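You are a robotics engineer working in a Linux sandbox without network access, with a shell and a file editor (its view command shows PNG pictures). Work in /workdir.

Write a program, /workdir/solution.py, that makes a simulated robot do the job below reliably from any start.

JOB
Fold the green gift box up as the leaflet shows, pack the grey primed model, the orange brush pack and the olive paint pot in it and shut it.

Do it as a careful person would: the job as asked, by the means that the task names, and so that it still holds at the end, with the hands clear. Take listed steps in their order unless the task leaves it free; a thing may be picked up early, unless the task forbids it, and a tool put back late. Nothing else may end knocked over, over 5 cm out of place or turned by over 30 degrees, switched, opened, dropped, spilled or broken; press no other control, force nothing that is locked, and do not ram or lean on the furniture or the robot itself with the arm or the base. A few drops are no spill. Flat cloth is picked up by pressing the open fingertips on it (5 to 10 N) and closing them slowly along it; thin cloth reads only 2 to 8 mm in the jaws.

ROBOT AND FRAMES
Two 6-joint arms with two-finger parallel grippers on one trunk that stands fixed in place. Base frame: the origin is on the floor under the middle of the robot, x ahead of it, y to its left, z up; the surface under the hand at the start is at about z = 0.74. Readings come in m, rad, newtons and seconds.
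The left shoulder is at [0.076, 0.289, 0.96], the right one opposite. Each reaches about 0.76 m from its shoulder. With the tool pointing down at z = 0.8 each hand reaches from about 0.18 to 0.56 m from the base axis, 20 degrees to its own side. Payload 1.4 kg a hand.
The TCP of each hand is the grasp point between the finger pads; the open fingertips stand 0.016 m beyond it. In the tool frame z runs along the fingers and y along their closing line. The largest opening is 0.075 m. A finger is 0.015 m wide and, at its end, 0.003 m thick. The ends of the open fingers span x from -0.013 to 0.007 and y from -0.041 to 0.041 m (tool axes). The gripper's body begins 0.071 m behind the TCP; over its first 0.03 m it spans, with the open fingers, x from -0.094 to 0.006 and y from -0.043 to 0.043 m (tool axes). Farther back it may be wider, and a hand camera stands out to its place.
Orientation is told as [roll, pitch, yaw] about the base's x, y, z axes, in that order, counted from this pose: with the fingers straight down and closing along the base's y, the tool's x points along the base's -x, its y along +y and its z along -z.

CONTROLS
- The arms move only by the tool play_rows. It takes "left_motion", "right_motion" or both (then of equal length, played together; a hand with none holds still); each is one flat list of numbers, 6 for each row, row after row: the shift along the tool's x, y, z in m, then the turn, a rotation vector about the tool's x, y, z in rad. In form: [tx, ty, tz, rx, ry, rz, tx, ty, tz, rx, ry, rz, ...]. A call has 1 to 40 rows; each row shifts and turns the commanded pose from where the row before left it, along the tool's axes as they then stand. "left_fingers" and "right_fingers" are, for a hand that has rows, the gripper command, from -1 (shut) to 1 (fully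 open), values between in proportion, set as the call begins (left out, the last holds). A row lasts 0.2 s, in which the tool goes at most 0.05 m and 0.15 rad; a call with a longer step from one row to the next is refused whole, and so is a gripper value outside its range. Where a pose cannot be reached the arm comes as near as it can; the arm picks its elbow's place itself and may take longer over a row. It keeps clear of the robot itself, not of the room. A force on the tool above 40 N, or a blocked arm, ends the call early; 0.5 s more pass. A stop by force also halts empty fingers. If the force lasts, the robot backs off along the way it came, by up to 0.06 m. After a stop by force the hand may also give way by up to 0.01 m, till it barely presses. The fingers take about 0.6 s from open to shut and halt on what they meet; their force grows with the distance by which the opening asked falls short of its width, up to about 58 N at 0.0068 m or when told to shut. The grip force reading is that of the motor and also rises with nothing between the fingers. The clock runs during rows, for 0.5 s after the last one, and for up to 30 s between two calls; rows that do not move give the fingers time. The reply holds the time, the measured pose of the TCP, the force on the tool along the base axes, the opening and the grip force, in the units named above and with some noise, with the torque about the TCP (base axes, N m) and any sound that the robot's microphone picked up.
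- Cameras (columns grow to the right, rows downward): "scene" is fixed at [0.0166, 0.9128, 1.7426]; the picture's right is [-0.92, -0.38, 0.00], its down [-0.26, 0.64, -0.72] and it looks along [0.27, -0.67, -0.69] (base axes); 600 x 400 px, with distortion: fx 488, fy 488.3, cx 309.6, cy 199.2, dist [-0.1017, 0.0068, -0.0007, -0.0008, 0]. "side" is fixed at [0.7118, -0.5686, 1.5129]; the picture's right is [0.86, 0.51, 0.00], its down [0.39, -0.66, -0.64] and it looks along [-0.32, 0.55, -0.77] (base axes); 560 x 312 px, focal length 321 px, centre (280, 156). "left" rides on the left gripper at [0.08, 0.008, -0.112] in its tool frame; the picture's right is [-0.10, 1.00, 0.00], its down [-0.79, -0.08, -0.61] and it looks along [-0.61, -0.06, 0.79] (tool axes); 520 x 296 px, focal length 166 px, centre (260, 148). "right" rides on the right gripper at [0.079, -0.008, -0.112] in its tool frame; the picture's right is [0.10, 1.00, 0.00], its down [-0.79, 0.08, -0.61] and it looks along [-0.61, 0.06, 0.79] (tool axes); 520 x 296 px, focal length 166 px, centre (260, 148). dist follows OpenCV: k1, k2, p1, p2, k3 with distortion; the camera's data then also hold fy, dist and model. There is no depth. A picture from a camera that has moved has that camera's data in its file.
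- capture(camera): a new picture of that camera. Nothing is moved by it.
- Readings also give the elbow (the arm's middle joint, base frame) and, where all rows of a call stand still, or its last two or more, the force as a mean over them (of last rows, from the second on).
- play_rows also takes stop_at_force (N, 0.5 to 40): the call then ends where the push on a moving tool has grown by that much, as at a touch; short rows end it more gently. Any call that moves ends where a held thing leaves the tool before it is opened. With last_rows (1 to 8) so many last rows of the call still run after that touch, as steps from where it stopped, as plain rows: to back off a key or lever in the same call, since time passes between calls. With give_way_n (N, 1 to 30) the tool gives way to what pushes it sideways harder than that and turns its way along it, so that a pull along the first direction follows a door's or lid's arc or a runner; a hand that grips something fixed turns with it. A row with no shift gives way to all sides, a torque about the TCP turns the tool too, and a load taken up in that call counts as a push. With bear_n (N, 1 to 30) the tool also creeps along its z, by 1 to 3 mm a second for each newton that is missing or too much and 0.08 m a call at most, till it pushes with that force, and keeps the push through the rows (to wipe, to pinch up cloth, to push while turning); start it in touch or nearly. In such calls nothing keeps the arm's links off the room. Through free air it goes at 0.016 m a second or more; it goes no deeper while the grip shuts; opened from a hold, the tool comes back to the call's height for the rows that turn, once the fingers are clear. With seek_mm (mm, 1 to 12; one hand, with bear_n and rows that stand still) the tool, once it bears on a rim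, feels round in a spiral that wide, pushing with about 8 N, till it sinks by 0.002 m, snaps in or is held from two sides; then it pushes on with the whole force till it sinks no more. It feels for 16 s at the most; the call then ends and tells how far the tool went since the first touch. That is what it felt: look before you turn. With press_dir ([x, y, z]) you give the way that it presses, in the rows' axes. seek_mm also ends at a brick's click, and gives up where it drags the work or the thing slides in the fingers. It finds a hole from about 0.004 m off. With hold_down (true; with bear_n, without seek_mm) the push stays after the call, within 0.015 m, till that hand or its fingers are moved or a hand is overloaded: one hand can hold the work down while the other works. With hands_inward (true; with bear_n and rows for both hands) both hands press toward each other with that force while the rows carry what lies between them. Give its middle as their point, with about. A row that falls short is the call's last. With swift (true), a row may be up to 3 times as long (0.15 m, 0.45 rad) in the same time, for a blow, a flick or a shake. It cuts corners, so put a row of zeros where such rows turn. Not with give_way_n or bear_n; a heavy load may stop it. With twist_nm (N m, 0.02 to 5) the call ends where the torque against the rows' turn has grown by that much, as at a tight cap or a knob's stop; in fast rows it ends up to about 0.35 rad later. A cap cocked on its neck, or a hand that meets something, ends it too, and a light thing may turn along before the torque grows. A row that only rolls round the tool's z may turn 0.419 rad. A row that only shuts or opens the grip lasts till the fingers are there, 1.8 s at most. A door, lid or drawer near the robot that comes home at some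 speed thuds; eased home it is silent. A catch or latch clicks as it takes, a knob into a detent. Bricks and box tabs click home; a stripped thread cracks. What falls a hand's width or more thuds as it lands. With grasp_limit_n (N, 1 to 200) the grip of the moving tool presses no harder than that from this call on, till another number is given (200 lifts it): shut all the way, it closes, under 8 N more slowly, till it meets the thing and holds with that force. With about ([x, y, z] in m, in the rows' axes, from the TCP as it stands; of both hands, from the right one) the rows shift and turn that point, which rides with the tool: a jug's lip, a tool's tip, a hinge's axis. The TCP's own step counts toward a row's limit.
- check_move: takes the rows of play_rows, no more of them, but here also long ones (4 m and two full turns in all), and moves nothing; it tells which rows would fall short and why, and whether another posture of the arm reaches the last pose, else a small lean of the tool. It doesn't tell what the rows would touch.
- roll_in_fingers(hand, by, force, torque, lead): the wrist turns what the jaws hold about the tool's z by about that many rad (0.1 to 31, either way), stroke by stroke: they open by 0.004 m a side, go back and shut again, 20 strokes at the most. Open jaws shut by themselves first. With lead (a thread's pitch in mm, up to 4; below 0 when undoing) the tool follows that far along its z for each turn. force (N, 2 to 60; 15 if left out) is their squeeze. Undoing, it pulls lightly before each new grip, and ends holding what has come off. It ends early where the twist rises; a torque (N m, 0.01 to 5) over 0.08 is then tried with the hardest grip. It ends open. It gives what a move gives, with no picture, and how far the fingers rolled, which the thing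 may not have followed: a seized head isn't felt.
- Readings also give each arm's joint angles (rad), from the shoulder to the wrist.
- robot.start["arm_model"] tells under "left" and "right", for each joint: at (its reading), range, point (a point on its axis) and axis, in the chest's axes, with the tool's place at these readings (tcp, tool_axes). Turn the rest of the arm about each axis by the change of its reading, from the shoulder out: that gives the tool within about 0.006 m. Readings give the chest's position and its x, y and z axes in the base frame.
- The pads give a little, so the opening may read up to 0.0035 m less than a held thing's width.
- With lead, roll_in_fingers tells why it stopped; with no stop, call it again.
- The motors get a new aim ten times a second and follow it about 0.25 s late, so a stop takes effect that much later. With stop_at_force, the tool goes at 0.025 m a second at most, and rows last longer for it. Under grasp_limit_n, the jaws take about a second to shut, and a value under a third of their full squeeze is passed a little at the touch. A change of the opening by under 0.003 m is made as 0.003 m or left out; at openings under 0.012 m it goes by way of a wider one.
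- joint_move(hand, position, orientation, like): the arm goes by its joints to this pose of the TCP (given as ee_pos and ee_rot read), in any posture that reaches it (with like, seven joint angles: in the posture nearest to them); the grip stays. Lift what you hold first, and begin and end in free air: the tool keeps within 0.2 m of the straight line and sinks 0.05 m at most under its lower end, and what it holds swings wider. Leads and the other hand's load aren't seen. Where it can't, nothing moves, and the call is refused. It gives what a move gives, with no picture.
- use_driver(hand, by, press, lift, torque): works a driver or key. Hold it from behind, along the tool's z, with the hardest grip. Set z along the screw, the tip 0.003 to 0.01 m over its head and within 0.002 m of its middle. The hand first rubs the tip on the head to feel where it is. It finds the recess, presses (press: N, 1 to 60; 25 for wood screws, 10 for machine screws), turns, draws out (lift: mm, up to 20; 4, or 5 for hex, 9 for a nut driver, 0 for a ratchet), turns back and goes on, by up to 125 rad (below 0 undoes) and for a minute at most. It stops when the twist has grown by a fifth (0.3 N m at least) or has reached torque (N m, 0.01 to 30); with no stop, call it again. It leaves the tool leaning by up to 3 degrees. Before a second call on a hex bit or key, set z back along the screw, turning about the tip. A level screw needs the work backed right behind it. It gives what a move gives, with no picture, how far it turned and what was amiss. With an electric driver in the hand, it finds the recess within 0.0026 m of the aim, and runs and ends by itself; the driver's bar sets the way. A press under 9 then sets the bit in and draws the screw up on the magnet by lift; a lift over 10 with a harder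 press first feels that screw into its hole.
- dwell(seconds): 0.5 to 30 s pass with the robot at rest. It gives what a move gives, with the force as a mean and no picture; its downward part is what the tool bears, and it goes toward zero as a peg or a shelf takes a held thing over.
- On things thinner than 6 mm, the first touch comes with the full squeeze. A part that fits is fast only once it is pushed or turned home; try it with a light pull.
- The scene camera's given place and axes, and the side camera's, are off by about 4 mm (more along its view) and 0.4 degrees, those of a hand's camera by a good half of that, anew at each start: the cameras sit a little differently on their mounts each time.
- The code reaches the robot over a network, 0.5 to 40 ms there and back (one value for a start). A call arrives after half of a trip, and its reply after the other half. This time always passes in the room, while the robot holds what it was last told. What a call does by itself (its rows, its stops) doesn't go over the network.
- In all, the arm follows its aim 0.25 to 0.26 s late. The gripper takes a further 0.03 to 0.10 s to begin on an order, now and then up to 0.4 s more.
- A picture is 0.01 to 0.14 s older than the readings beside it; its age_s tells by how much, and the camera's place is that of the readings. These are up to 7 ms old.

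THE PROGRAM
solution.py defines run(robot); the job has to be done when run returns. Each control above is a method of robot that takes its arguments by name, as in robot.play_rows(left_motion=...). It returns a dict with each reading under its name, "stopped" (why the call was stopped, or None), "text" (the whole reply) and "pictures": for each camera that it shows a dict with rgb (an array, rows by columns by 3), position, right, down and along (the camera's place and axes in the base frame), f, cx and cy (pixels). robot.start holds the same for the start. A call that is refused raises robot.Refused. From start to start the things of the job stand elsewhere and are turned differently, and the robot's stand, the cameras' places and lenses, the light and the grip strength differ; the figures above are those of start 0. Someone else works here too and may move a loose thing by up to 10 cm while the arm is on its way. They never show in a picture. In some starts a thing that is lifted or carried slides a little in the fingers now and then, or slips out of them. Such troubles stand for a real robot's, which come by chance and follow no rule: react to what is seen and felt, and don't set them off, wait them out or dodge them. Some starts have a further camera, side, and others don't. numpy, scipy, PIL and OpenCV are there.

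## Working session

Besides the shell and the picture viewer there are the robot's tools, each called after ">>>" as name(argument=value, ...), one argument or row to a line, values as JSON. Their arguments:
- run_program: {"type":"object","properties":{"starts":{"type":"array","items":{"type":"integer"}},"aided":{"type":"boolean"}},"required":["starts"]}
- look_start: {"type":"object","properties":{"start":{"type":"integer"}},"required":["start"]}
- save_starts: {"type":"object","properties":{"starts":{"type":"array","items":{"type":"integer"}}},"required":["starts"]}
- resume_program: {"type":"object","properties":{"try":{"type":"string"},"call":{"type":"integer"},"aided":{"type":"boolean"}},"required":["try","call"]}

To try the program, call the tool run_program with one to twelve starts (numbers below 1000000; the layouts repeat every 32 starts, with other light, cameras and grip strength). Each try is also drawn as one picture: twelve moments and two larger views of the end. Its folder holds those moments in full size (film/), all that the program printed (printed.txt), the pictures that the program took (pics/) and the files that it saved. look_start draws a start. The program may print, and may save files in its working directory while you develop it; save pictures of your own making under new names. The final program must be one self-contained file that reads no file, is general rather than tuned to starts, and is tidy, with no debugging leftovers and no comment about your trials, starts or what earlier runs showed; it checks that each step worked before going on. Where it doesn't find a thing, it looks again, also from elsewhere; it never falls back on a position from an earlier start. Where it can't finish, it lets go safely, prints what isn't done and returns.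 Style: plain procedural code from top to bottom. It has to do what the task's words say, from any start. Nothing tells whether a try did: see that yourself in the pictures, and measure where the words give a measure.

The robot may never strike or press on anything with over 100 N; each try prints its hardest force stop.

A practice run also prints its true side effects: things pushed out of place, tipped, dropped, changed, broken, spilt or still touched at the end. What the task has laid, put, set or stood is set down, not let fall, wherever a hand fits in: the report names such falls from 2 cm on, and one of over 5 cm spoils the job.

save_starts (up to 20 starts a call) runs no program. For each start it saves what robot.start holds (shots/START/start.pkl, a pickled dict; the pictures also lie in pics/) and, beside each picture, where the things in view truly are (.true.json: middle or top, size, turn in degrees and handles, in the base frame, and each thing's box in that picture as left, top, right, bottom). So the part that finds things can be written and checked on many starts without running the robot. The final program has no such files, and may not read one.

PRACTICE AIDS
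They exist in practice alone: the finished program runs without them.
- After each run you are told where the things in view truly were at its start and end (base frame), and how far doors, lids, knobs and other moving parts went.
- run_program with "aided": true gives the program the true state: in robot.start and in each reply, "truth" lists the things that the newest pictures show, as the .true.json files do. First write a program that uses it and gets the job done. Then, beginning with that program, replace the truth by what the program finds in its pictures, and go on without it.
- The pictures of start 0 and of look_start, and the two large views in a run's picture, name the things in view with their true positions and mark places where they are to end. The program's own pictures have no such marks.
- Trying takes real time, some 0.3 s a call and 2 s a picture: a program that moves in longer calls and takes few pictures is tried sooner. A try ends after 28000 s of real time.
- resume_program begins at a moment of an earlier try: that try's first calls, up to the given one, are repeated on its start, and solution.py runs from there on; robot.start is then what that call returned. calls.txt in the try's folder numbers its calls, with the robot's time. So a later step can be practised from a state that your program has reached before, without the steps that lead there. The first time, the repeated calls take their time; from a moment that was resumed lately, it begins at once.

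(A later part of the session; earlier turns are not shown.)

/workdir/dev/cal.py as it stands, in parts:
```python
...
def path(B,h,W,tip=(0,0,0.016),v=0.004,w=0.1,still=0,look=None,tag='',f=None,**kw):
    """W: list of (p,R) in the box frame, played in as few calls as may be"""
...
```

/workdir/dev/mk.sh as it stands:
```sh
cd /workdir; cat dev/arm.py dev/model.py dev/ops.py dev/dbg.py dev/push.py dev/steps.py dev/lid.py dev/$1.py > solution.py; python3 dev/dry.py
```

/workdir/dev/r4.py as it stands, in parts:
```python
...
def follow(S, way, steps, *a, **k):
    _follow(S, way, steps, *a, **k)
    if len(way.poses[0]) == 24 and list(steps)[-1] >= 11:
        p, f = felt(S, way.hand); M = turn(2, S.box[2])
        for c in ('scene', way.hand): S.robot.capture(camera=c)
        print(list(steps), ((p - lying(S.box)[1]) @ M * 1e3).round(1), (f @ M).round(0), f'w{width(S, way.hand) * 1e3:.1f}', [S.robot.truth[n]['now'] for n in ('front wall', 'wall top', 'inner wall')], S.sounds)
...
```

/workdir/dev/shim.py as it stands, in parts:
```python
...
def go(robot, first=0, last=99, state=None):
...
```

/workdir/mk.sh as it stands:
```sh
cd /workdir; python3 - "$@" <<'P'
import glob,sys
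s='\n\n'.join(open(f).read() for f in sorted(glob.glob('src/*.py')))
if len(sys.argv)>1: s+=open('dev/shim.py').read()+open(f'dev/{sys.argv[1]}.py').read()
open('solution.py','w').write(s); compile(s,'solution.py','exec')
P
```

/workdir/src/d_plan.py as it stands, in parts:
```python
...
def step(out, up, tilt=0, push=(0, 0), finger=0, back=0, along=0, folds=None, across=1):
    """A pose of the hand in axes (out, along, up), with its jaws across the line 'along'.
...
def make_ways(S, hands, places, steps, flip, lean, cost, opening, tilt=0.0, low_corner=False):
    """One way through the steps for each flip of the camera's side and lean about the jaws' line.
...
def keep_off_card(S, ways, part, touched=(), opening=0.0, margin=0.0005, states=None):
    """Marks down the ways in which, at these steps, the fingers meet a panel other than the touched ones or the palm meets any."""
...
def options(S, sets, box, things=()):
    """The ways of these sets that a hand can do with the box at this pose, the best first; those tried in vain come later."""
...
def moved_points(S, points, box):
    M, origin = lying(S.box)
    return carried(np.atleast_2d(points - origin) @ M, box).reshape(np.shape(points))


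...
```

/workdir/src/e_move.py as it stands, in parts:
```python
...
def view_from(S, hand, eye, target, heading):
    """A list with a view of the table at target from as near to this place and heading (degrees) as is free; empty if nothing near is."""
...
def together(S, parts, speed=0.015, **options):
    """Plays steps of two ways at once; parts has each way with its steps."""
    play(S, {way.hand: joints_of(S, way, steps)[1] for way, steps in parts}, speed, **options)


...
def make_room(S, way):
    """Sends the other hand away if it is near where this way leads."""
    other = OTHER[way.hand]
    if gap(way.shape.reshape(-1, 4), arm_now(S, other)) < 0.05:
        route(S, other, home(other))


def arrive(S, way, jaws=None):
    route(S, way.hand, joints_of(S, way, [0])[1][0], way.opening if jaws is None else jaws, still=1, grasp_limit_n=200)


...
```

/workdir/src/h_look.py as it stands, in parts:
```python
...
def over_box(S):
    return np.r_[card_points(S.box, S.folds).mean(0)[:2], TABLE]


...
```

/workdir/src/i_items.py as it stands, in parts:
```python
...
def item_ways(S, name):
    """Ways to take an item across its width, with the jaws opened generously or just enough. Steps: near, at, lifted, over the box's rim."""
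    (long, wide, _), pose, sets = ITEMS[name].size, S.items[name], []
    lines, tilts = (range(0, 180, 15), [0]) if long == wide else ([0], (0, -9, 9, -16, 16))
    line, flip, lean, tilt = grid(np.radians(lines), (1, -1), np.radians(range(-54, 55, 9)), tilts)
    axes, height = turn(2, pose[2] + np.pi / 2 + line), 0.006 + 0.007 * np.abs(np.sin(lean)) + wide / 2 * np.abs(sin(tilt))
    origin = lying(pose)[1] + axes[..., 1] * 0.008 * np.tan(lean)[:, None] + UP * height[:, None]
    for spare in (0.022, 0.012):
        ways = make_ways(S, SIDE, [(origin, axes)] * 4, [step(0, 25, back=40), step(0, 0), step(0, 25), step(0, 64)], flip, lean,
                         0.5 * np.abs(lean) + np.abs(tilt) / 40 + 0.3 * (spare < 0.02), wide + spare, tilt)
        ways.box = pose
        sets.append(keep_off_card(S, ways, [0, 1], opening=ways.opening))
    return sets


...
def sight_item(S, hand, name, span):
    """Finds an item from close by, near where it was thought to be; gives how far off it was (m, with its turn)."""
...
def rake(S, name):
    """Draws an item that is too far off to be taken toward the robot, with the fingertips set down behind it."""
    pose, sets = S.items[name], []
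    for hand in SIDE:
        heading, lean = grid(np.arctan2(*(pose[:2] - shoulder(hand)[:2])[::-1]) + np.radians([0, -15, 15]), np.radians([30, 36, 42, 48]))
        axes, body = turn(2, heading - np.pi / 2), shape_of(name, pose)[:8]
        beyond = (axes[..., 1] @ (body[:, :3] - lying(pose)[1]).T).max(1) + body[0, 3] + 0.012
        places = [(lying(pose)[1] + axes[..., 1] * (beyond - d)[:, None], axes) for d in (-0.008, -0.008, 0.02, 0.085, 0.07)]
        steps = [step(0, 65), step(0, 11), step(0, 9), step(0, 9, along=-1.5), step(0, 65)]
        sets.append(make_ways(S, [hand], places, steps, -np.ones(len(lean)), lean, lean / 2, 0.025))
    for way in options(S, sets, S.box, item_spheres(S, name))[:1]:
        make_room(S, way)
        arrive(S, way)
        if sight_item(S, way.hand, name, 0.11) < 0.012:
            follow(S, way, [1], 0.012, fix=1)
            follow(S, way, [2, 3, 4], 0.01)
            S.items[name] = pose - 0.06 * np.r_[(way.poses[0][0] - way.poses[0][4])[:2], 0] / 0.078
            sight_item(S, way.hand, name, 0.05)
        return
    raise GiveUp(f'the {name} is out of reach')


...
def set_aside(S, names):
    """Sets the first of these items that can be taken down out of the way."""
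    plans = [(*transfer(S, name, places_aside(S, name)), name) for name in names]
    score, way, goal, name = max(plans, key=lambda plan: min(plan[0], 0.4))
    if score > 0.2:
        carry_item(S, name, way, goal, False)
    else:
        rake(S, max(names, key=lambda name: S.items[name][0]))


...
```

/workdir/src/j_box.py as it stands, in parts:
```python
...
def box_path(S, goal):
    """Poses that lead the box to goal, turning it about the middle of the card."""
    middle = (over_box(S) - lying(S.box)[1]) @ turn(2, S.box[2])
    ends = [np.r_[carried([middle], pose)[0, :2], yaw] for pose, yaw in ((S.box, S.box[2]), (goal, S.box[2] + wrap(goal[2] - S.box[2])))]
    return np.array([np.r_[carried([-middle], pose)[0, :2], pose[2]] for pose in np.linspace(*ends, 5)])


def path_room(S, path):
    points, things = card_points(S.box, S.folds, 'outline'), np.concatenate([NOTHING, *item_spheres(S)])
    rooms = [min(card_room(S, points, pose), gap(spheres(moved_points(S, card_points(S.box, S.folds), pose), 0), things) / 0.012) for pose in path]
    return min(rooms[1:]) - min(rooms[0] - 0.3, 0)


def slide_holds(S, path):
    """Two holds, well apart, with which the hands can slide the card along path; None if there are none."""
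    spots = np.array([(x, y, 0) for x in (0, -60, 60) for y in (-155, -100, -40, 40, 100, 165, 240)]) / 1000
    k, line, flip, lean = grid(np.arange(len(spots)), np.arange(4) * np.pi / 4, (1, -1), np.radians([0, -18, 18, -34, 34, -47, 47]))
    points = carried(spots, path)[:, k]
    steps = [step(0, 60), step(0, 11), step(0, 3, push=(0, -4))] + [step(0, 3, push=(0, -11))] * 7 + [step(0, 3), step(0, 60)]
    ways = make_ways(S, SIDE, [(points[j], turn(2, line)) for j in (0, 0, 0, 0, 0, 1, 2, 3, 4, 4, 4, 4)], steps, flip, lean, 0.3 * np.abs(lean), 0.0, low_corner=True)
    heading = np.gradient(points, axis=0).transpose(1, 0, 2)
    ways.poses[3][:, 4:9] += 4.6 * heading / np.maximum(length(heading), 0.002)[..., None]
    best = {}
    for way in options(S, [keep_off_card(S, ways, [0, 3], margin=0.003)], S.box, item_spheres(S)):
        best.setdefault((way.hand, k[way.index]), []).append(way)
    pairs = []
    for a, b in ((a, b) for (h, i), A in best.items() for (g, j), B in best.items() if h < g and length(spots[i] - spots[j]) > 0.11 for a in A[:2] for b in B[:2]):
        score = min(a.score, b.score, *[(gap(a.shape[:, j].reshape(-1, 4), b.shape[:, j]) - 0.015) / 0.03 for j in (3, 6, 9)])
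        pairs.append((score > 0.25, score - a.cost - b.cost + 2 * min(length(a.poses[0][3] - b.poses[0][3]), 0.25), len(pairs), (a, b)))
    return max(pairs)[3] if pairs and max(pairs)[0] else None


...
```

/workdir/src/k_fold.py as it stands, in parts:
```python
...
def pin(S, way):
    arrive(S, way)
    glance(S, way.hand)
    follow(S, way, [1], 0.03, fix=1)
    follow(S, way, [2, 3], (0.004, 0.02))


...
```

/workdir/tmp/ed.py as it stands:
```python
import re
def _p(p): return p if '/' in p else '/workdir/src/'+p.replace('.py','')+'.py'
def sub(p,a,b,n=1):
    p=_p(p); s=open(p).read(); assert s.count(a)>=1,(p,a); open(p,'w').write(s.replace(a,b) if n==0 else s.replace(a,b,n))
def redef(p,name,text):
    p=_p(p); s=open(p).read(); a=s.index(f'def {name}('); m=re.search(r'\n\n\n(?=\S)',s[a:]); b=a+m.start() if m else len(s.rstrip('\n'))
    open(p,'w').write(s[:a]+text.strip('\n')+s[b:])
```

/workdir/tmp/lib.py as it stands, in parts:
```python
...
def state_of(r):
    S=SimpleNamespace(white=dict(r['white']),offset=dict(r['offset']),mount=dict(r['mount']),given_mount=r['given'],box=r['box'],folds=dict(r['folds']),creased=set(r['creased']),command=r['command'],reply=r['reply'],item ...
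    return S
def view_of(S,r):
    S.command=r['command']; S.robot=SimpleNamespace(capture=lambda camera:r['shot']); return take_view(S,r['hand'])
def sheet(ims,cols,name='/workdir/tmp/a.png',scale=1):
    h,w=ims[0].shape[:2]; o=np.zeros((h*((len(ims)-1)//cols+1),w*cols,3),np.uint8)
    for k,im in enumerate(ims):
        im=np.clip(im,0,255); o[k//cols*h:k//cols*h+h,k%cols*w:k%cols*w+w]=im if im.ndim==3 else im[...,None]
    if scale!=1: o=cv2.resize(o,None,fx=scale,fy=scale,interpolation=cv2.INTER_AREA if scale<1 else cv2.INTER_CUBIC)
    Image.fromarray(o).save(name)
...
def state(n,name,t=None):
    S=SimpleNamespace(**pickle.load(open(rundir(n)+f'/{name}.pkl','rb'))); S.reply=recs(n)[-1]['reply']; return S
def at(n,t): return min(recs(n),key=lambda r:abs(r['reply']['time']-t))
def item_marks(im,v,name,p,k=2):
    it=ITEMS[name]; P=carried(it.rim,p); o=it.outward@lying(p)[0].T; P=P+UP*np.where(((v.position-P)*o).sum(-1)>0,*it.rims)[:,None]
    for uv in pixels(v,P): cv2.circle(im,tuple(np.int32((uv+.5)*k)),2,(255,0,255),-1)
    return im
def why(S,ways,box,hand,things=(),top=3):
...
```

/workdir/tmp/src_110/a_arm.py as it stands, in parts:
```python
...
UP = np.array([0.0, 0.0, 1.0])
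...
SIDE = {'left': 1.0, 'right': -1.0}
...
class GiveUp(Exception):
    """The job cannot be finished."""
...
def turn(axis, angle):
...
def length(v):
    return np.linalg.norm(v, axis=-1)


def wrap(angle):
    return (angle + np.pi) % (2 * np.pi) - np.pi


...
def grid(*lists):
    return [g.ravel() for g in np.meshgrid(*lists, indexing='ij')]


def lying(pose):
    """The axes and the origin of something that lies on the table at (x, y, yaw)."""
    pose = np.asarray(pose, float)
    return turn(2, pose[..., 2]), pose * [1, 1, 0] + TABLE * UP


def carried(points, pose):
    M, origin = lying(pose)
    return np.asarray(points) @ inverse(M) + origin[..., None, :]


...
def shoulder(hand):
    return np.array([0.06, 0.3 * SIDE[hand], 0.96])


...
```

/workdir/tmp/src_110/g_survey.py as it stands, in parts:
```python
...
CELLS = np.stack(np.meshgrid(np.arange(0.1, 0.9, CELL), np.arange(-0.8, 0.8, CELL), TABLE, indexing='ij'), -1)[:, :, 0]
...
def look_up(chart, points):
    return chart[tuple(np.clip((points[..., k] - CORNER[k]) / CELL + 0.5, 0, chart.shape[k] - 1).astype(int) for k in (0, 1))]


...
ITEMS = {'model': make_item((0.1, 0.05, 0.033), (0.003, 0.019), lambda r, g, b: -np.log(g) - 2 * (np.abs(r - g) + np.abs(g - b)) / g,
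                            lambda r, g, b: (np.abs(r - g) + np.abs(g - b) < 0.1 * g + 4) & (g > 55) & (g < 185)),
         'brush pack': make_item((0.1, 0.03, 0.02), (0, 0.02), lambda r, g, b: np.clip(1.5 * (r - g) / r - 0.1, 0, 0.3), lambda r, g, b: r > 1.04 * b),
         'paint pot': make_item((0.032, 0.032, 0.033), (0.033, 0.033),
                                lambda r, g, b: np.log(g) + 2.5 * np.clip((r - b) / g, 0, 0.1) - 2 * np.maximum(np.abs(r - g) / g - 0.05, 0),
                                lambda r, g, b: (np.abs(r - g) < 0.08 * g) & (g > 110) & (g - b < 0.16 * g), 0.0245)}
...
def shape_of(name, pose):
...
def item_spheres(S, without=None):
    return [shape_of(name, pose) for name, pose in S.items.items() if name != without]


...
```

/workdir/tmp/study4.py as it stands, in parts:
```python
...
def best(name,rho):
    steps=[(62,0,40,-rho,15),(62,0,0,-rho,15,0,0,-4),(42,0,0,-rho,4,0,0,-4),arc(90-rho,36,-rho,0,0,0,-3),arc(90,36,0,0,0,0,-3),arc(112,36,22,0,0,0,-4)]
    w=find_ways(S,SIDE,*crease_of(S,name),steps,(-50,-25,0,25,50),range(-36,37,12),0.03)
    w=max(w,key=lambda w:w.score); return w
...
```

```bash
cd /workdir && export OMP_NUM_THREADS=1 OPENBLAS_NUM_THREADS=1 && cat > tmp/t9.py <<'EOF'
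exec(open('/workdir/tmp/lib.py').read())
def rake_sets(S,name):
    pose, sets = S.items[name], []
    for hand in SIDE:
        heading, lean = grid(np.arctan2(*(pose[:2] - shoulder(hand)[:2])[::-1]) + np.radians([0, -15, 15]), np.radians([30, 36, 42, 48]))
        axes, body = turn(2, heading - np.pi / 2), shape_of(name, pose)[:8]
        beyond = (axes[..., 1] @ (body[:, :3] - lying(pose)[1]).T).max(1) + body[0, 3] + 0.012
        places = [(lying(pose)[1] + axes[..., 1] * (beyond - d)[:, None], axes) for d in (-0.008, -0.008, 0.02, 0.085, 0.07)]
        steps = [step(0, 65), step(0, 11), step(0, 9), step(0, 9, along=-1.5), step(0, 65)]
        sets.append(make_ways(S, [hand], places, steps, -np.ones(len(lean)), lean, lean / 2, 0.025))
    return sets
ims=[]
for r in ('111_start15','111_start20'):
    S=state(r,'end'); print(r,S.items['model'])
    for w in rake_sets(S,'model'): why(S,w,S.box,w.hands[0],item_spheres(S,'model'),2)
    print('tall x at y',[(round(y,2),round(float(CELLS[:,j,0][np.argmax(S.tall[:,j]<0)]),3)) for j,y in list(enumerate(CELLS[0,:,1]))[120:260:12]])
S=state('111_start20','end')
for t in (103,105,107,109):
    r=at('111_start20',t); S1=state_of(r); v=view_of(S1,r); im=np.clip(v.rgb,0,255).astype(np.uint8); im=cv2.resize(im,None,fx=2,fy=2,interpolation=cv2.INTER_CUBIC)
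    item_marks(im,v,'model',np.array([0.724,-0.089,0.76])); ims.append(im[:400,270:770])
sheet(ims,2)
EOF
python3 tmp/t9.py
```

```text
111_start15 [ 0.682 -0.136 -1.459]
  left 8 -0.85 {'joint': (-0.85, 1)}
  left 4 -0.85 {'joint': (-0.85, 1)}
  right 3 -0.35 {'joint': (-0.35, 0)}
  right 4 -0.74 {'joint': (-0.74, 1)}
tall x at y [(np.float64(-0.32), 0.1), (np.float64(-0.27), 0.1), (np.float64(-0.22), 0.1), (np.float64(-0.18), 0.844), (np.float64(-0.13), 0.812), (np.float64(-0.08), 0.804), (np.float64(-0.03), 0.8), (np.float64(0.02), 0.796), (np.float64(0.06), 0.792), (np.float64(0.11), 0.784), (np.float64(0.16), 0.78), (np.float64(0.21), 0.776)]
111_start20 [ 0.753 -0.09   1.229]
  left 8 -0.74 {'joint': (-0.74, 1)}
  left 4 -0.74 {'joint': (-0.74, 1)}
  right 4 -0.78 {'joint': (-0.78, 1)}
  right 8 -0.78 {'joint': (-0.78, 1)}
tall x at y [(np.float64(-0.32), 0.1), (np.float64(-0.27), 0.1), (np.float64(-0.22), 0.1), (np.float64(-0.18), 0.1), (np.float64(-0.13), 0.1), (np.float64(-0.08), 0.1), (np.float64(-0.03), 0.1), (np.float64(0.02), 0.82), (np.float64(0.06), 0.716), (np.float64(0.11), 0.728), (np.float64(0.16), 0.74), (np.float64(0.21), 0.752)]
```

View /workdir/tmp/a.png

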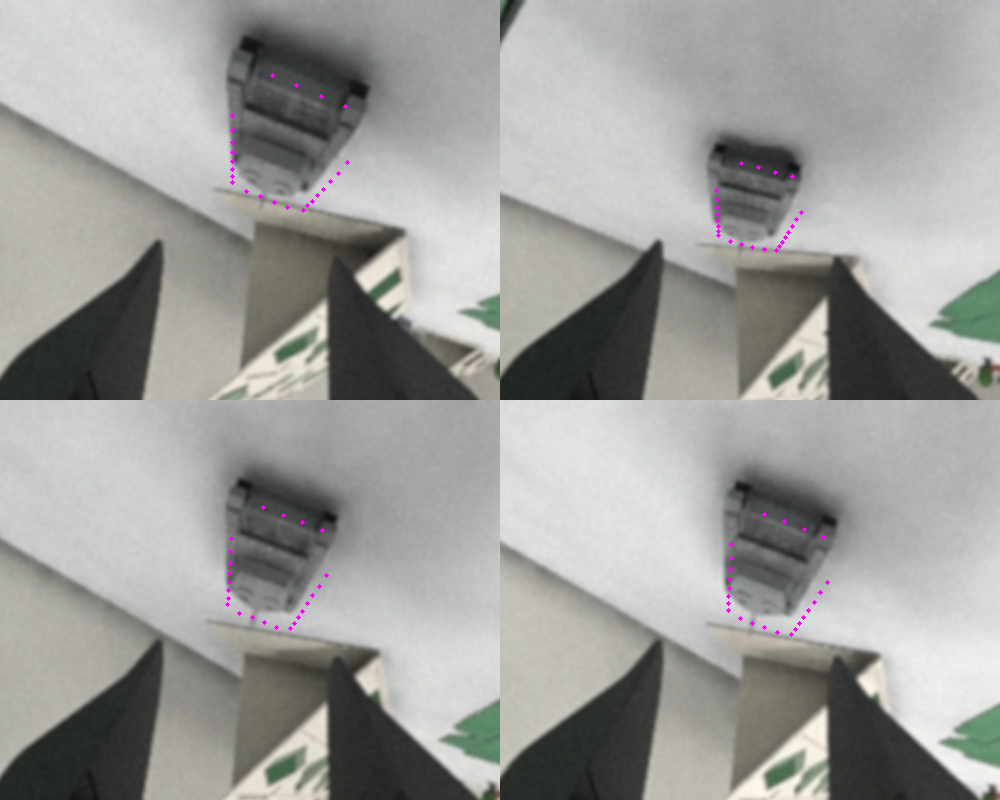

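```bash
cd /workdir && python3 - <<'EOF'
import sys; sys.path.insert(0,'/workdir/tmp')
from ed import *
redef('i_items','rake','''
def draw_near(S, name):
    """Draws an item that is too far off to be taken toward the robot, under a light press of the fingers on its top."""
    pose, (long, wide, high), sets = S.items[name], ITEMS[name].size, []
    for hand in SIDE:
        shift, swing, flip, tilt = grid(np.array([0, -0.5, 0.5]) * (long - wide), np.radians([0, -15, 15]), (1, -1), (30, 40, 50, 58, 66))
        axes = turn(2, np.arctan2(*(pose[:2] - shoulder(hand)[:2])[::-1]) + swing)
        spots = carried(np.c_[shift, 0 * shift, 0 * shift + high], pose)
        steps = [step(4, 45), step(4, 14), step(4, -6, push=(0, -2.5)), step(-75, -6, push=(-2, -2.5)), step(-75, 45)]
        sets.append(make_ways(S, [hand], [(spots, axes)] * 5, steps, flip, 0 * swing, tilt / 150 + 6 * np.abs(shift) + np.abs(swing) / 3, 0.0, tilt))
    for way in options(S, sets, S.box, item_spheres(S, name))[:1]:
        S.tried.append((way.hand, way.index))
        make_room(S, way)
        toward = way.poses[0][4] - way.poses[0][0]
        view_from(S, way.hand, lying(pose)[1] + 2 * toward + 0.2 * UP, pose, np.degrees(np.arctan2(-toward[1], -toward[0])))
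        if sight_item(S, way.hand, name, 0.11) < 0.012:
            arrive(S, way)
            follow(S, way, [1], 0.012, fix=1)
            follow(S, way, [2], 0.006, still=2)
            follow(S, way, [3, 4], 0.008)
            S.items[name] = pose + 0.85 * toward
            view_from(S, way.hand, lying(pose)[1] + 2.5 * toward + 0.2 * UP, S.items[name], np.degrees(np.arctan2(-toward[1], -toward[0])))
            sight_item(S, way.hand, name, 0.08)
        return
    raise GiveUp(f'the {name} is out of reach')
''')
sub('i_items',"rake(S, max","draw_near(S, max")
sub('i_items',"range(-54, 55, 9)","range(-45, 46, 9)")
sub('/workdir/dev/shim.py',"'rake'","'draw_near'")
EOF
export OMP_NUM_THREADS=1 OPENBLAS_NUM_THREADS=1; cat > tmp/t9.py <<'EOF'
exec(open('/workdir/tmp/lib.py').read())
src=open('/workdir/src/i_items.py').read(); a=src.index('def draw_near'); b=src.index('    for way in options(S, sets, S.box, item_spheres(S, name))')
exec(src[a:b].replace('draw_near','sets_of')+'    return sets')
for r in ('111_start15','111_start20'):
    S=state(r,'end'); S.tried=[]
    for p in (S.items['model'],[0.723,-0.094,0.752],[0.78,-0.2,2.0],[0.8,-0.3,0],[0.6,-0.1,1.8]):
        S.items['model']=np.array(p); o=options(S,sets_of(S,'model'),S.box,item_spheres(S,'model'))
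        print(r,p,[(w.hand[0],int(w.index),round(w.score,2),(30,40,50,58,66)[w.index%5]) for w in o[:3]])
        if not o: 
            for w in sets_of(S,'model'): why(S,w,S.box,w.hands[0],item_spheres(S,'model'),1)
EOF
python3 tmp/t9.py
```

```text
111_start15 [ 0.682 -0.136 -1.459] [('r', 1, np.float64(0.8), 40), ('r', 6, np.float64(0.8), 40), ('r', 10, np.float64(0.8), 30)]
111_start15 [0.723, -0.094, 0.752] [('r', 2, np.float64(0.8), 50), ('r', 7, np.float64(0.8), 50), ('r', 3, np.float64(0.8), 58)]
111_start15 [0.78, -0.2, 2.0] [('r', 3, np.float64(0.8), 58), ('r', 8, np.float64(0.8), 58), ('r', 4, np.float64(0.8), 66)]
111_start15 [0.8, -0.3, 0] [('r', 4, np.float64(0.8), 66), ('r', 9, np.float64(0.8), 66), ('r', 14, np.float64(0.8), 66)]
111_start15 [0.6, -0.1, 1.8] [('r', 0, np.float64(0.8), 30), ('r', 5, np.float64(0.8), 30), ('l', 1, np.float64(0.8), 40)]
111_start20 [ 0.753 -0.09   1.229] [('r', 3, np.float64(0.8), 58), ('r', 8, np.float64(0.8), 58), ('r', 4, np.float64(0.8), 66)]
111_start20 [0.723, -0.094, 0.752] [('r', 2, np.float64(0.8), 50), ('r', 7, np.float64(0.8), 50), ('r', 3, np.float64(0.8), 58)]
111_start20 [0.78, -0.2, 2.0] [('r', 3, np.float64(0.8), 58), ('r', 8, np.float64(0.8), 58), ('r', 4, np.float64(0.8), 66)]
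111_start20 [0.8, -0.3, 0] [('r', 9, np.float64(0.8), 66), ('r', 14, np.float64(0.8), 66), ('r', 29, np.float64(0.8), 66)]
111_start20 [0.6, -0.1, 1.8] [('r', 0, np.float64(0.8), 30), ('r', 5, np.float64(0.8), 30), ('l', 1, np.float64(0.8), 40)]
```

```bash
cd /workdir && export OMP_NUM_THREADS=1 OPENBLAS_NUM_THREADS=1; cat > tmp/t10.py <<'EOF'
exec(open('/workdir/tmp/lib.py').read())
S=state('111_start18','end'); S.tried=[]; goal=np.array([0.445,0.125,0.696]); print(S.box,S.items)
change = np.r_[(goal - S.box)[:2], wrap(goal[2] - S.box[2])]
middle, most = box_path(S, goal), min(1.2, 0.8 / max(abs(change[2]), 0.01))
for share in most * np.array([1, 0.6, 0.25]):
    for aside in ((0, 0), (-0.03, 0), (0, -0.04), (0.03, 0)):
        pivot = np.r_[over_box(S)[:2] + share * (moved_points(S, over_box(S), middle[-1]) - over_box(S))[:2] + aside, S.box[2] + share * change[2]]
        path = box_path(S, np.r_[carried([(lying(S.box)[1] - over_box(S)) @ turn(2, S.box[2])], pivot)[0, :2], pivot[2]])
        print(share,aside,round(path_room(S,path),2),bool(slide_holds(S,path)))
spots = np.array([(x, y, 0) for x in (0, -60, 60) for y in (-155, -100, -40, 40, 100, 165, 240)]) / 1000
P=carried(spots,S.box); print(np.c_[spots[:,:2]*1e3,P[:,:2],length(P[:,:2]-shoulder('right')[:2]),length(P[:,:2]-shoulder('left')[:2]),look_up(S.tall,P)])
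EOF
python3 tmp/t10.py
```

```text
[0.542 0.234 0.775] {'model': array([ 0.501, -0.344,  1.56 ]), 'brush pack': array([ 0.403, -0.279,  1.585]), 'paint pot': array([ 0.403, -0.399,  0.   ])}
1.2 (0, 0) 0.54 False
1.2 (-0.03, 0) -0.46 False
1.2 (0, -0.04) 0.54 False
1.2 (0.03, 0) 1.54 False
0.72 (0, 0) 2.04 False
0.72 (-0.03, 0) 1.04 False
0.72 (0, -0.04) 2.04 False
0.72 (0.03, 0) 3.04 False
0.3 (0, 0) 3.36 False
0.3 (-0.03, 0) 2.36 False
0.3 (0, -0.04) 3.36 False
0.3 (0.03, 0) 3.03 False
[[   0.    -155.       0.65     0.123    0.726    0.616    0.112]
 [   0.    -100.       0.612    0.162    0.72     0.569    0.152]
 [   0.     -40.       0.57     0.205    0.718    0.519    0.192]
 [   0.      40.       0.514    0.262    0.723    0.456    0.252]
 [   0.     100.       0.472    0.305    0.732    0.412    0.299]
 [   0.     165.       0.427    0.352    0.748    0.37     0.351]
 [   0.     240.       0.374    0.405    0.772    0.331    0.416]
 [ -60.    -155.       0.608    0.081    0.667    0.59     0.152]
 [ -60.    -100.       0.569    0.12     0.66     0.54     0.194]
 [ -60.     -40.       0.527    0.163    0.658    0.487    0.236]
 [ -60.      40.       0.471    0.22     0.663    0.419    0.292]
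 [ -60.     100.       0.429    0.263    0.673    0.371    0.339]
 [ -60.     165.       0.384    0.31     0.69     0.324    0.387]
 [ -60.     240.       0.331    0.363    0.717    0.279    0.447]
 [  60.    -155.       0.693    0.165    0.786    0.648    0.072]
 [  60.    -100.       0.655    0.204    0.78     0.603    0.108]
 [  60.     -40.       0.613    0.247    0.778    0.555    0.155]
 [  60.      40.       0.557    0.304    0.782    0.497    0.216]
 [  60.     100.       0.515    0.347    0.791    0.457    0.266]
 [  60.     165.       0.469    0.394    0.805    0.42     0.326]
 [  60.     240.       0.417    0.447    0.828    0.386    0.397]]
```

```bash
cd /workdir && python3 - <<'EOF'
import sys; sys.path.insert(0,'/workdir/tmp')
from ed import *
redef('j_box','slide','''
def strokes(S, goal):
    """Paths toward goal, the longest and straightest first."""
    shift, turned = moved_points(S, over_box(S), goal) - over_box(S), wrap(goal[2] - S.box[2])
    for share in min(1.2, 0.8 / max(abs(turned), 0.01)) * np.array([1, 0.8, 0.6, 0.4, 0.25]):
        for aside in ((0, 0), (-0.03, 0), (0, -0.04), (-0.06, 0), (0.03, 0), (-0.03, -0.06), (0, 0.04))[:1 if share > 0.9 else None]:
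            pivot = np.r_[(over_box(S) + share * shift)[:2] + aside, S.box[2] + share * turned]
            path = box_path(S, np.r_[carried([(lying(S.box)[1] - over_box(S)) @ turn(2, S.box[2])], pivot)[0, :2], pivot[2]])
            if path_room(S, path) > 0.2:
                yield path


def slide(S, goal):
    """Slides the card toward goal as far as the hands reach in one stroke: under both, or else, without turning it, under one."""
    for count, end in ((2, goal), (1, np.r_[goal[:2], S.box[2]])):
        for path in strokes(S, end):
            holds = slide_holds(S, path, count)
            if holds:
                for way in holds:
                    make_room(S, way)
                    pin(S, way)
                together(S, [(way, range(4, 12)) for way in holds], [0.015] + [0.006] * 4 + [0.015, 0.025, 0.03])
                S.box = path[3] + 0.3 * (path[4] - path[3])
                return
    raise GiveUp('the blank cannot be slid to where it can be folded')
''')
sub('j_box','''def slide_holds(S, path):
    """Two holds, well apart, with which the hands can slide the card along path; None if there are none."""''','''def slide_holds(S, path, count):
    """One hold, or two well apart, with which the hands can slide the card along path; None if there are none."""''')
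sub('j_box','''    best = {}
    for way in options(S, [keep_off_card(S, ways, [0, 3], margin=0.003)], S.box, item_spheres(S)):
        best.setdefault''','''    holds, best = options(S, [keep_off_card(S, ways, [0, 3], margin=0.003)], S.box, item_spheres(S)), {}
    if count == 1:
        return [way for way in holds if way.score > 0.25 and length(way.poses[0][3] - over_box(S)) < 0.1][:1]
    for way in holds:
        best.setdefault''')
EOF
cat > dev/r4.py <<'EOF'
def run(robot): go(robot, 0, 3)
EOF
./mk.sh r4
```

```text
(no output)
```

>>> run_program(
  starts=[15,20,18,8],
  aided=true,
)

```text
start 15: the program ran to its end; ended at 533 s after 251 calls; force stops 0; side effects: none; picture: runs/118_start15/film.png
truly, at the start (base frame, m): green gift box middle [0.475, 0.05, 0.741], turned -3.0 degrees; grey primed model middle [0.676, -0.161, 0.757], turned 5.0 degrees; green gift box inside top [0.475, 0.052, 0.743], turned -3.0 degrees; orange brush pack middle [0.481, -0.255, 0.75], turned -38.0 degrees; olive paint pot middle [0.44, -0.171, 0.756], turned -47.0 degrees; green gift box left side middle [0.359, 0.057, 0.741], turned to 0.0 degrees (shut 90.0, open 0.0); green gift box left back ear middle [0.365, 0.158, 0.741], turned to 0.0 degrees (shut 90.0, open 0.0); green gift box left front ear middle [0.353, -0.045, 0.741], turned to -0.0 degrees (shut 90.0, open 0.0); green gift box back wall middle [0.481, 0.152, 0.741], turned to -0.0 degrees (shut 90.0, open 0.0); green gift box left lid wing middle [0.382, 0.257, 0.741], turned to 0.0 degrees (shut 90.0, open 0.0); green gift box front wall middle [0.469, -0.051, 0.741], turned to -0.0 degrees (shut 90.0, open 0.0); green gift box wall top middle [0.468, -0.079, 0.741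], turned to -0.0 degrees (shut 90.0, open 0.0); green gift box lid middle [0.487, 0.247, 0.741], turned to 0.0 degrees (shut 90.0, open 0.0); green gift box inner wall middle [0.466, -0.106, 0.741], turned to -0.0 degrees (shut 90.0, open 0.0); green gift box right side middle [0.591, 0.043, 0.741], turned to 0.0 degrees (shut 90.0, open 0.0); green gift box right back ear middle [0.597, 0.144, 0.741], turned to 0.0 degrees (shut 90.0, open 0.0)
truly, at the end (base frame, m): green gift box middle [0.461, 0.078, 0.742], turned 38.0 degrees; grey primed model middle [0.469, -0.399, 0.757], turned -2.0 degrees; green gift box inside top [0.46, 0.079, 0.743], turned 38.0 degrees; orange brush pack middle [0.49, -0.307, 0.75], turned -37.0 degrees; olive paint pot middle [0.398, -0.283, 0.756], turned -46.0 degrees; green gift box lid flap middle [0.282, 0.305, 0.742], turned to 0.0 degrees (shut 90.0, open 0.0); green gift box right lid wing middle [0.42, 0.301, 0.742], turned to 0.1 degrees (shut 90.0, open 0.0); green gift box lid middle [0.339, 0.233, 0.741], turned to 0.0 degrees (shut 90.0, open 0.0); green gift box left lid wing middle [0.254, 0.17, 0.742], turned to 0.0 degrees (shut 90.0, open 0.0); green gift box right back ear middle [0.476, 0.217, 0.766], turned to -11.8 degrees (shut 90.0, open 0.0); green gift box back wall middle [0.398, 0.158, 0.742], turned to -0.0 degrees (shut 90.0, open 0.0); green gift box left back ear middle [0.319, 0.085, 0.768], turned to -41.9 degrees (shut 90.0, open 0.0); blue box lid middle [0.536, -0.645, 0.757], turned -90.0 degrees
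truly, parts that move: green gift box left side turns from 90 (shut) to 0 (open) degrees: 0 at the start, 0 to 161.2 on the way, 96.3 at the end; green gift box left back ear turns from 90 (shut) to 0 (open) degrees: 0 at the start, -74.5 to 0 on the way, -41.9 at the end; green gift box left front ear turns from 90 (shut) to 0 (open) degrees: -0 at the start, -74.1 to -0 on the way, -41.6 at the end; green gift box back wall turns from 90 (shut) to 0 (open) degrees: -0 at the start, -1.3 to 0.3 on the way, -0 at the end; green gift box left lid wing turns from 90 (shut) to 0 (open) degrees: 0 at the start, 0 to 0 on the way, 0 at the end; green gift box front wall turns from 90 (shut) to 0 (open) degrees: -0 at the start, -1.3 to 1.3 on the way, -0 at the end; green gift box wall top turns from 90 (shut) to 0 (open) degrees: -0 at the start, -0.1 to 0.4 on the way, 0.2 at the end; green gift box lid turns from 90 (shut) to 0 (open) degrees: 0 at the start, 0 to 0.1 on the way, 0 at the end
done fold_sides 251 box 0.466 0.086 40 off [5.4 8.  1.9] NS=97 FS=90 NF=-40 FF=-15(-12) NB=-38(-42) FB=-11

start 20: the program ran to its end; ended at 507 s after 244 calls; force stops 0; side effects: none; picture: runs/118_start20/film.png
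truly, at the start (base frame, m): green gift box middle [0.507, 0.241, 0.741], turned -23.0 degrees; grey primed model middle [0.726, -0.074, 0.757], turned 135.0 degrees; green gift box inside top [0.508, 0.243, 0.743], turned -23.0 degrees; orange brush pack middle [0.516, -0.089, 0.75], turned 49.0 degrees; olive paint pot middle [0.424, -0.01, 0.756], turned -42.0 degrees; blue box lid middle [0.536, -0.495, 0.757], turned -90.0 degrees; green gift box left front ear middle [0.361, 0.191, 0.741], turned to -0.0 degrees (shut 90.0, open 0.0); green gift box inner wall middle [0.447, 0.097, 0.741], turned to -0.0 degrees (shut 90.0, open 0.0); green gift box wall top middle [0.458, 0.122, 0.741], turned to -0.0 degrees (shut 90.0, open 0.0); green gift box left side middle [0.4, 0.286, 0.741], turned to 0.0 degrees (shut 90.0, open 0.0); green gift box front wall middle [0.469, 0.148, 0.741], turned to -0.0 degrees (shut 90.0, open 0.0); green gift box left back ear middle [0.439, 0.379, 0.741], turned to 0.0 degrees (shut 90.0, open 0.0); green gift box right front ear middle [0.575, 0.102, 0.741], turned to -0.0 degrees (shut 90.0, open 0.0); green gift box back wall middle [0.546, 0.335, 0.741], turned to -0.0 degrees (shut 90.0, open 0.0); green gift box right side middle [0.615, 0.197, 0.741], turned to 0.0 degrees (shut 90.0, open 0.0)
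truly, at the end (base frame, m): green gift box middle [0.452, 0.085, 0.742], turned 40.0 degrees; grey primed model middle [0.614, -0.274, 0.757], turned 119.0 degrees; green gift box inside top [0.451, 0.086, 0.743], turned 40.0 degrees; orange brush pack middle [0.485, -0.27, 0.75], turned 61.0 degrees; olive paint pot middle [0.406, -0.256, 0.756], turned -42.0 degrees; green gift box lid flap middle [0.266, 0.306, 0.741], turned to -0.0 degrees (shut 90.0, open 0.0); green gift box right lid wing middle [0.404, 0.306, 0.742], turned to 0.2 degrees (shut 90.0, open 0.0); green gift box lid middle [0.325, 0.236, 0.741], turned to 0.0 degrees (shut 90.0, open 0.0); blue box lid middle [0.536, -0.495, 0.757], turned -90.0 degrees; green gift box left lid wing middle [0.242, 0.17, 0.742], turned to 0.0 degrees (shut 90.0, open 0.0); green gift box right back ear middle [0.463, 0.225, 0.766], turned to -12.4 degrees (shut 90.0, open 0.0); green gift box back wall middle [0.387, 0.162, 0.742], turned to -0.0 degrees (shut 90.0, open 0.0); green gift box left back ear middle [0.309, 0.088, 0.768], turned to -40.2 degrees (shut 90.0, open 0.0)
truly, parts that move: green gift box left front ear turns from 90 (shut) to 0 (open) degrees: -0 at the start, -72.3 to 0.3 on the way, -39.9 at the end; green gift box inner wall turns from 90 (shut) to 0 (open) degrees: -0 at the start, -0.1 to 1.8 on the way, 0.4 at the end; green gift box wall top turns from 90 (shut) to 0 (open) degrees: -0 at the start, -0.2 to 1 on the way, 0.5 at the end; green gift box left side turns from 90 (shut) to 0 (open) degrees: 0 at the start, 0 to 160.6 on the way, 95.8 at the end; green gift box front wall turns from 90 (shut) to 0 (open) degrees: -0 at the start, -1.9 to 1.1 on the way, -0 at the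 end; green gift box left back ear turns from 90 (shut) to 0 (open) degrees: 0 at the start, -72.7 to 0.1 on the way, -40.2 at the end; green gift box right front ear turns from 90 (shut) to 0 (open) degrees: -0 at the start, -27.4 to -0 on the way, -12.2 at the end; green gift box back wall turns from 90 (shut) to 0 (open) degrees: -0 at the start, -1.9 to -0 on the way, -0 at the end
done fold_sides 244 box 0.464 0.082 39 off [11.9 -3.4 -0.8] NS=96 FS=89 NF=-39 FF=-16(-12) NB=-37(-40) FB=-11

start 18: the program ran to its end; ended at 478 s after 226 calls; force stops 0; side effects: none; picture: runs/118_start18/film.png
truly, at the start (base frame, m): green gift box middle [0.532, 0.242, 0.741], turned 45.0 degrees; grey primed model middle [0.384, -0.063, 0.757], turned -175.0 degrees; green gift box inside top [0.531, 0.243, 0.743], turned 45.0 degrees; orange brush pack middle [0.406, -0.237, 0.75], turned 107.0 degrees; olive paint pot middle [0.489, -0.144, 0.756], turned -125.0 degrees; green gift box left back ear middle [0.379, 0.231, 0.741], turned to 0.0 degrees (shut 90.0, open 0.0); green gift box left side middle [0.45, 0.16, 0.741], turned to 0.0 degrees (shut 90.0, open 0.0); green gift box left lid wing middle [0.316, 0.309, 0.741], turned to 0.0 degrees (shut 90.0, open 0.0); green gift box left front ear middle [0.523, 0.088, 0.741], turned to -0.0 degrees (shut 90.0, open 0.0); green gift box back wall middle [0.461, 0.314, 0.741], turned to -0.0 degrees (shut 90.0, open 0.0); green gift box lid middle [0.393, 0.382, 0.741], turned to -0.0 degrees (shut 90.0, open 0.0); green gift box front wall middle [0.604, 0.17, 0.741], turned to -0.0 degrees (shut 90.0, open 0.0); green gift box lid flap middle [0.328, 0.446, 0.741], turned to 0.0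 degrees (shut 90.0, open 0.0); green gift box wall top middle [0.624, 0.151, 0.741], turned to -0.0 degrees (shut 90.0, open 0.0); green gift box inner wall middle [0.643, 0.131, 0.741], turned to -0.0 degrees (shut 90.0, open 0.0); green gift box right back ear middle [0.543, 0.395, 0.741], turned to 0.0 degrees (shut 90.0, open 0.0)
truly, at the end (base frame, m): green gift box middle [0.441, 0.128, 0.742], turned 40.0 degrees; grey primed model middle [0.496, -0.314, 0.757], turned -179.0 degrees; green gift box inside top [0.44, 0.129, 0.743], turned 40.0 degrees; orange brush pack middle [0.398, -0.272, 0.75], turned 90.0 degrees; olive paint pot middle [0.423, -0.388, 0.756], turned -124.0 degrees; green gift box lid flap middle [0.254, 0.347, 0.741], turned to -0.0 degrees (shut 90.0, open 0.0); green gift box right lid wing middle [0.391, 0.349, 0.742], turned to 0.1 degrees (shut 90.0, open 0.0); green gift box lid middle [0.313, 0.278, 0.741], turned to 0.0 degrees (shut 90.0, open 0.0); green gift box left lid wing middle [0.23, 0.212, 0.741], turned to -0.0 degrees (shut 90.0, open 0.0); green gift box right back ear middle [0.455, 0.269, 0.766], turned to -23.3 degrees (shut 90.0, open 0.0); green gift box back wall middle [0.375, 0.205, 0.742], turned to -0.0 degrees (shut 90.0, open 0.0); green gift box left back ear middle [0.298, 0.131, 0.768], turned to -39.2 degrees (shut 90.0, open 0.0); blue box lid middle [0.536, -0.545, 0.757], turned -90.0 degrees; green gift box right side middle [0.51, 0.187, 0.766], turned to 90.9 degrees (shut 90.0, open 0.0); green gift box left side middle [0.373, 0.07, 0.766], turned to 95.5 degrees (shut 90.0, open 0.0)
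truly, parts that move: green gift box left back ear turns from 90 (shut) to 0 (open) degrees: 0 at the start, -71.9 to 0 on the way, -39.2 at the end; green gift box left side turns from 90 (shut) to 0 (open) degrees: 0 at the start, 0 to 160.4 on the way, 95.5 at the end; green gift box left lid wing turns from 90 (shut) to 0 (open) degrees: 0 at the start, 0 to 0 on the way, -0 at the end; green gift box left front ear turns from 90 (shut) to 0 (open) degrees: -0 at the start, -71.5 to -0 on the way, -38.9 at the end; green gift box back wall turns from 90 (shut) to 0 (open) degrees: -0 at the start, -1.4 to 0.1 on the way, -0 at the end; green gift box lid turns from 90 (shut) to 0 (open) degrees: -0 at the start, -0.6 to 0.1 on the way, 0 at the end; green gift box front wall turns from 90 (shut) to 0 (open) degrees: -0 at the start, -3.7 to 0.8 on the way, 0 at the end; green gift box lid flap turns from 90 (shut) to 0 (open) degrees: 0 at the start, 0 to 0 on the way, -0 at the end
done fold_sides 226 box 0.448 0.128 41 off [ 7.  -0.1  1.1] NS=97 FS=93 NF=-39 FF=-27(-23) NB=-38 FB=-22

start 8: the program ran to its end; ended at 453 s after 211 calls; force stops 0; side effects: none; picture: runs/118_start8/film.png
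truly, at the start (base frame, m): green gift box middle [0.514, 0.098, 0.741], turned 15.0 degrees; grey primed model middle [0.717, -0.205, 0.757], turned -115.0 degrees; green gift box inside top [0.514, 0.099, 0.743], turned 15.0 degrees; orange brush pack middle [0.448, -0.133, 0.75], turned 1.0 degrees; olive paint pot middle [0.573, -0.126, 0.756], turned -100.0 degrees; green gift box left side middle [0.402, 0.067, 0.741], turned to 0.0 degrees (shut 90.0, open 0.0); green gift box left back ear middle [0.376, 0.164, 0.741], turned to 0.0 degrees (shut 90.0, open 0.0); green gift box left front ear middle [0.429, -0.032, 0.741], turned to -0.0 degrees (shut 90.0, open 0.0); green gift box left lid wing middle [0.359, 0.263, 0.741], turned to 0.0 degrees (shut 90.0, open 0.0); green gift box back wall middle [0.487, 0.195, 0.741], turned to -0.0 degrees (shut 90.0, open 0.0); blue box lid middle [0.536, -0.595, 0.757], turned -90.0 degrees; green gift box front wall middle [0.541, 0.0, 0.741], turned to -0.0 degrees (shut 90.0, open 0.0); green gift box lid middle [0.462, 0.288, 0.741], turned to 0.0 degrees (shut 90.0, open 0.0); green gift box wall top middle [0.548, -0.027, 0.741], turned to -0.0 degrees (shut 90.0, open 0.0); green gift box inner wall middle [0.555, -0.053, 0.741], turned to 0.0 degrees (shut 90.0, open 0.0); green gift box right side middle [0.626, 0.128, 0.741], turned to 0.0 degrees (shut 90.0, open 0.0)
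truly, at the end (base frame, m): green gift box middle [0.461, 0.128, 0.742], turned 39.0 degrees; grey primed model middle [0.497, -0.269, 0.757], turned -123.0 degrees; green gift box inside top [0.46, 0.13, 0.743], turned 39.0 degrees; orange brush pack middle [0.447, -0.375, 0.75], turned 0.0 degrees; olive paint pot middle [0.402, -0.293, 0.756], turned -130.0 degrees; green gift box lid flap middle [0.278, 0.351, 0.742], turned to 0.0 degrees (shut 90.0, open 0.0); green gift box lid middle [0.336, 0.281, 0.741], turned to 0.0 degrees (shut 90.0, open 0.0); green gift box right lid wing middle [0.416, 0.35, 0.742], turned to 0.1 degrees (shut 90.0, open 0.0); green gift box left lid wing middle [0.252, 0.216, 0.742], turned to 0.0 degrees (shut 90.0, open 0.0); green gift box right back ear middle [0.474, 0.268, 0.766], turned to -13.4 degrees (shut 90.0, open 0.0); green gift box back wall middle [0.397, 0.207, 0.742], turned to -0.1 degrees (shut 90.0, open 0.0); green gift box left back ear middle [0.319, 0.133, 0.768], turned to -41.7 degrees (shut 90.0, open 0.0); blue box lid middle [0.536, -0.595, 0.757], turned -90.0 degrees; green gift box right side middle [0.532, 0.187, 0.766], turned to 88.5 degrees (shut 90.0, open 0.0); green gift box left side middle [0.392, 0.072, 0.766], turned to 96.3 degrees (shut 90.0, open 0.0)
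truly, parts that move: green gift box left side turns from 90 (shut) to 0 (open) degrees: 0 at the start, 0 to 161.1 on the way, 96.3 at the end; green gift box left back ear turns from 90 (shut) to 0 (open) degrees: 0 at the start, -74.4 to 0 on the way, -41.7 at the end; green gift box left front ear turns from 90 (shut) to 0 (open) degrees: -0 at the start, -74 to -0 on the way, -41.4 at the end; green gift box left lid wing turns from 90 (shut) to 0 (open) degrees: 0 at the start, 0 to 0 on the way, 0 at the end; green gift box back wall turns from 90 (shut) to 0 (open) degrees: -0 at the start, -1.3 to -0 on the way, -0.1 at the end; green gift box front wall turns from 90 (shut) to 0 (open) degrees: -0 at the start, -0 to 1 on the way, 0 at the end; green gift box lid turns from 90 (shut) to 0 (open) degrees: 0 at the start, -0.1 to 0.3 on the way, 0 at the end; green gift box wall top turns from 90 (shut) to 0 (open) degrees: -0 at the start, -0.2 to 0.1 on the way, 0.1 at the end
done fold_sides 211 box 0.465 0.126 39 off [ 3.9 -2.4  0.1] NS=98 FS=91 NF=-41 FF=-16(-13) NB=-39(-42) FB=-13
```

```bash
cd /workdir && for s in 15 20 8; do grep -E "draw_near|sight_item|carry_item|!!" runs/118_start$s/log.txt | awk '/draw_near/{f=1} f{print}' | head -7 | cut -c1-70 | tr '\n' '|'; echo; done; grep -c '!!' runs/118_start*/log.txt; ./mk.sh r1
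```

```text
70s draw_near model|74s   sight_item 23 [ 0.689 -0.137 -1.776]|74s draw_near model|76s   sight_item 8 [ 0.692 -0.138 -1.874]|94s   sight_item 32 [ 0.607 -0.161 -1.517]|94s carry_item model [ 0.48  -0.38  -1.571] False|100s   sight_item 8 [ 0.605 -0.157 -1.443]|
96s draw_near model|100s   sight_item 15 [ 0.711 -0.101  0.775]|100s carry_item model [ 0.584 -0.3    0.524] False|104s   sight_item 9 [ 0.707 -0.108  0.782]|106s   sight_item 3 [ 0.709 -0.111  0.79 ]|125s   sight_item 8 [ 0.591 -0.299  0.496]|

runs/118_start15/log.txt:0
runs/118_start18/log.txt:0
runs/118_start20/log.txt:0
runs/118_start8/log.txt:0
```

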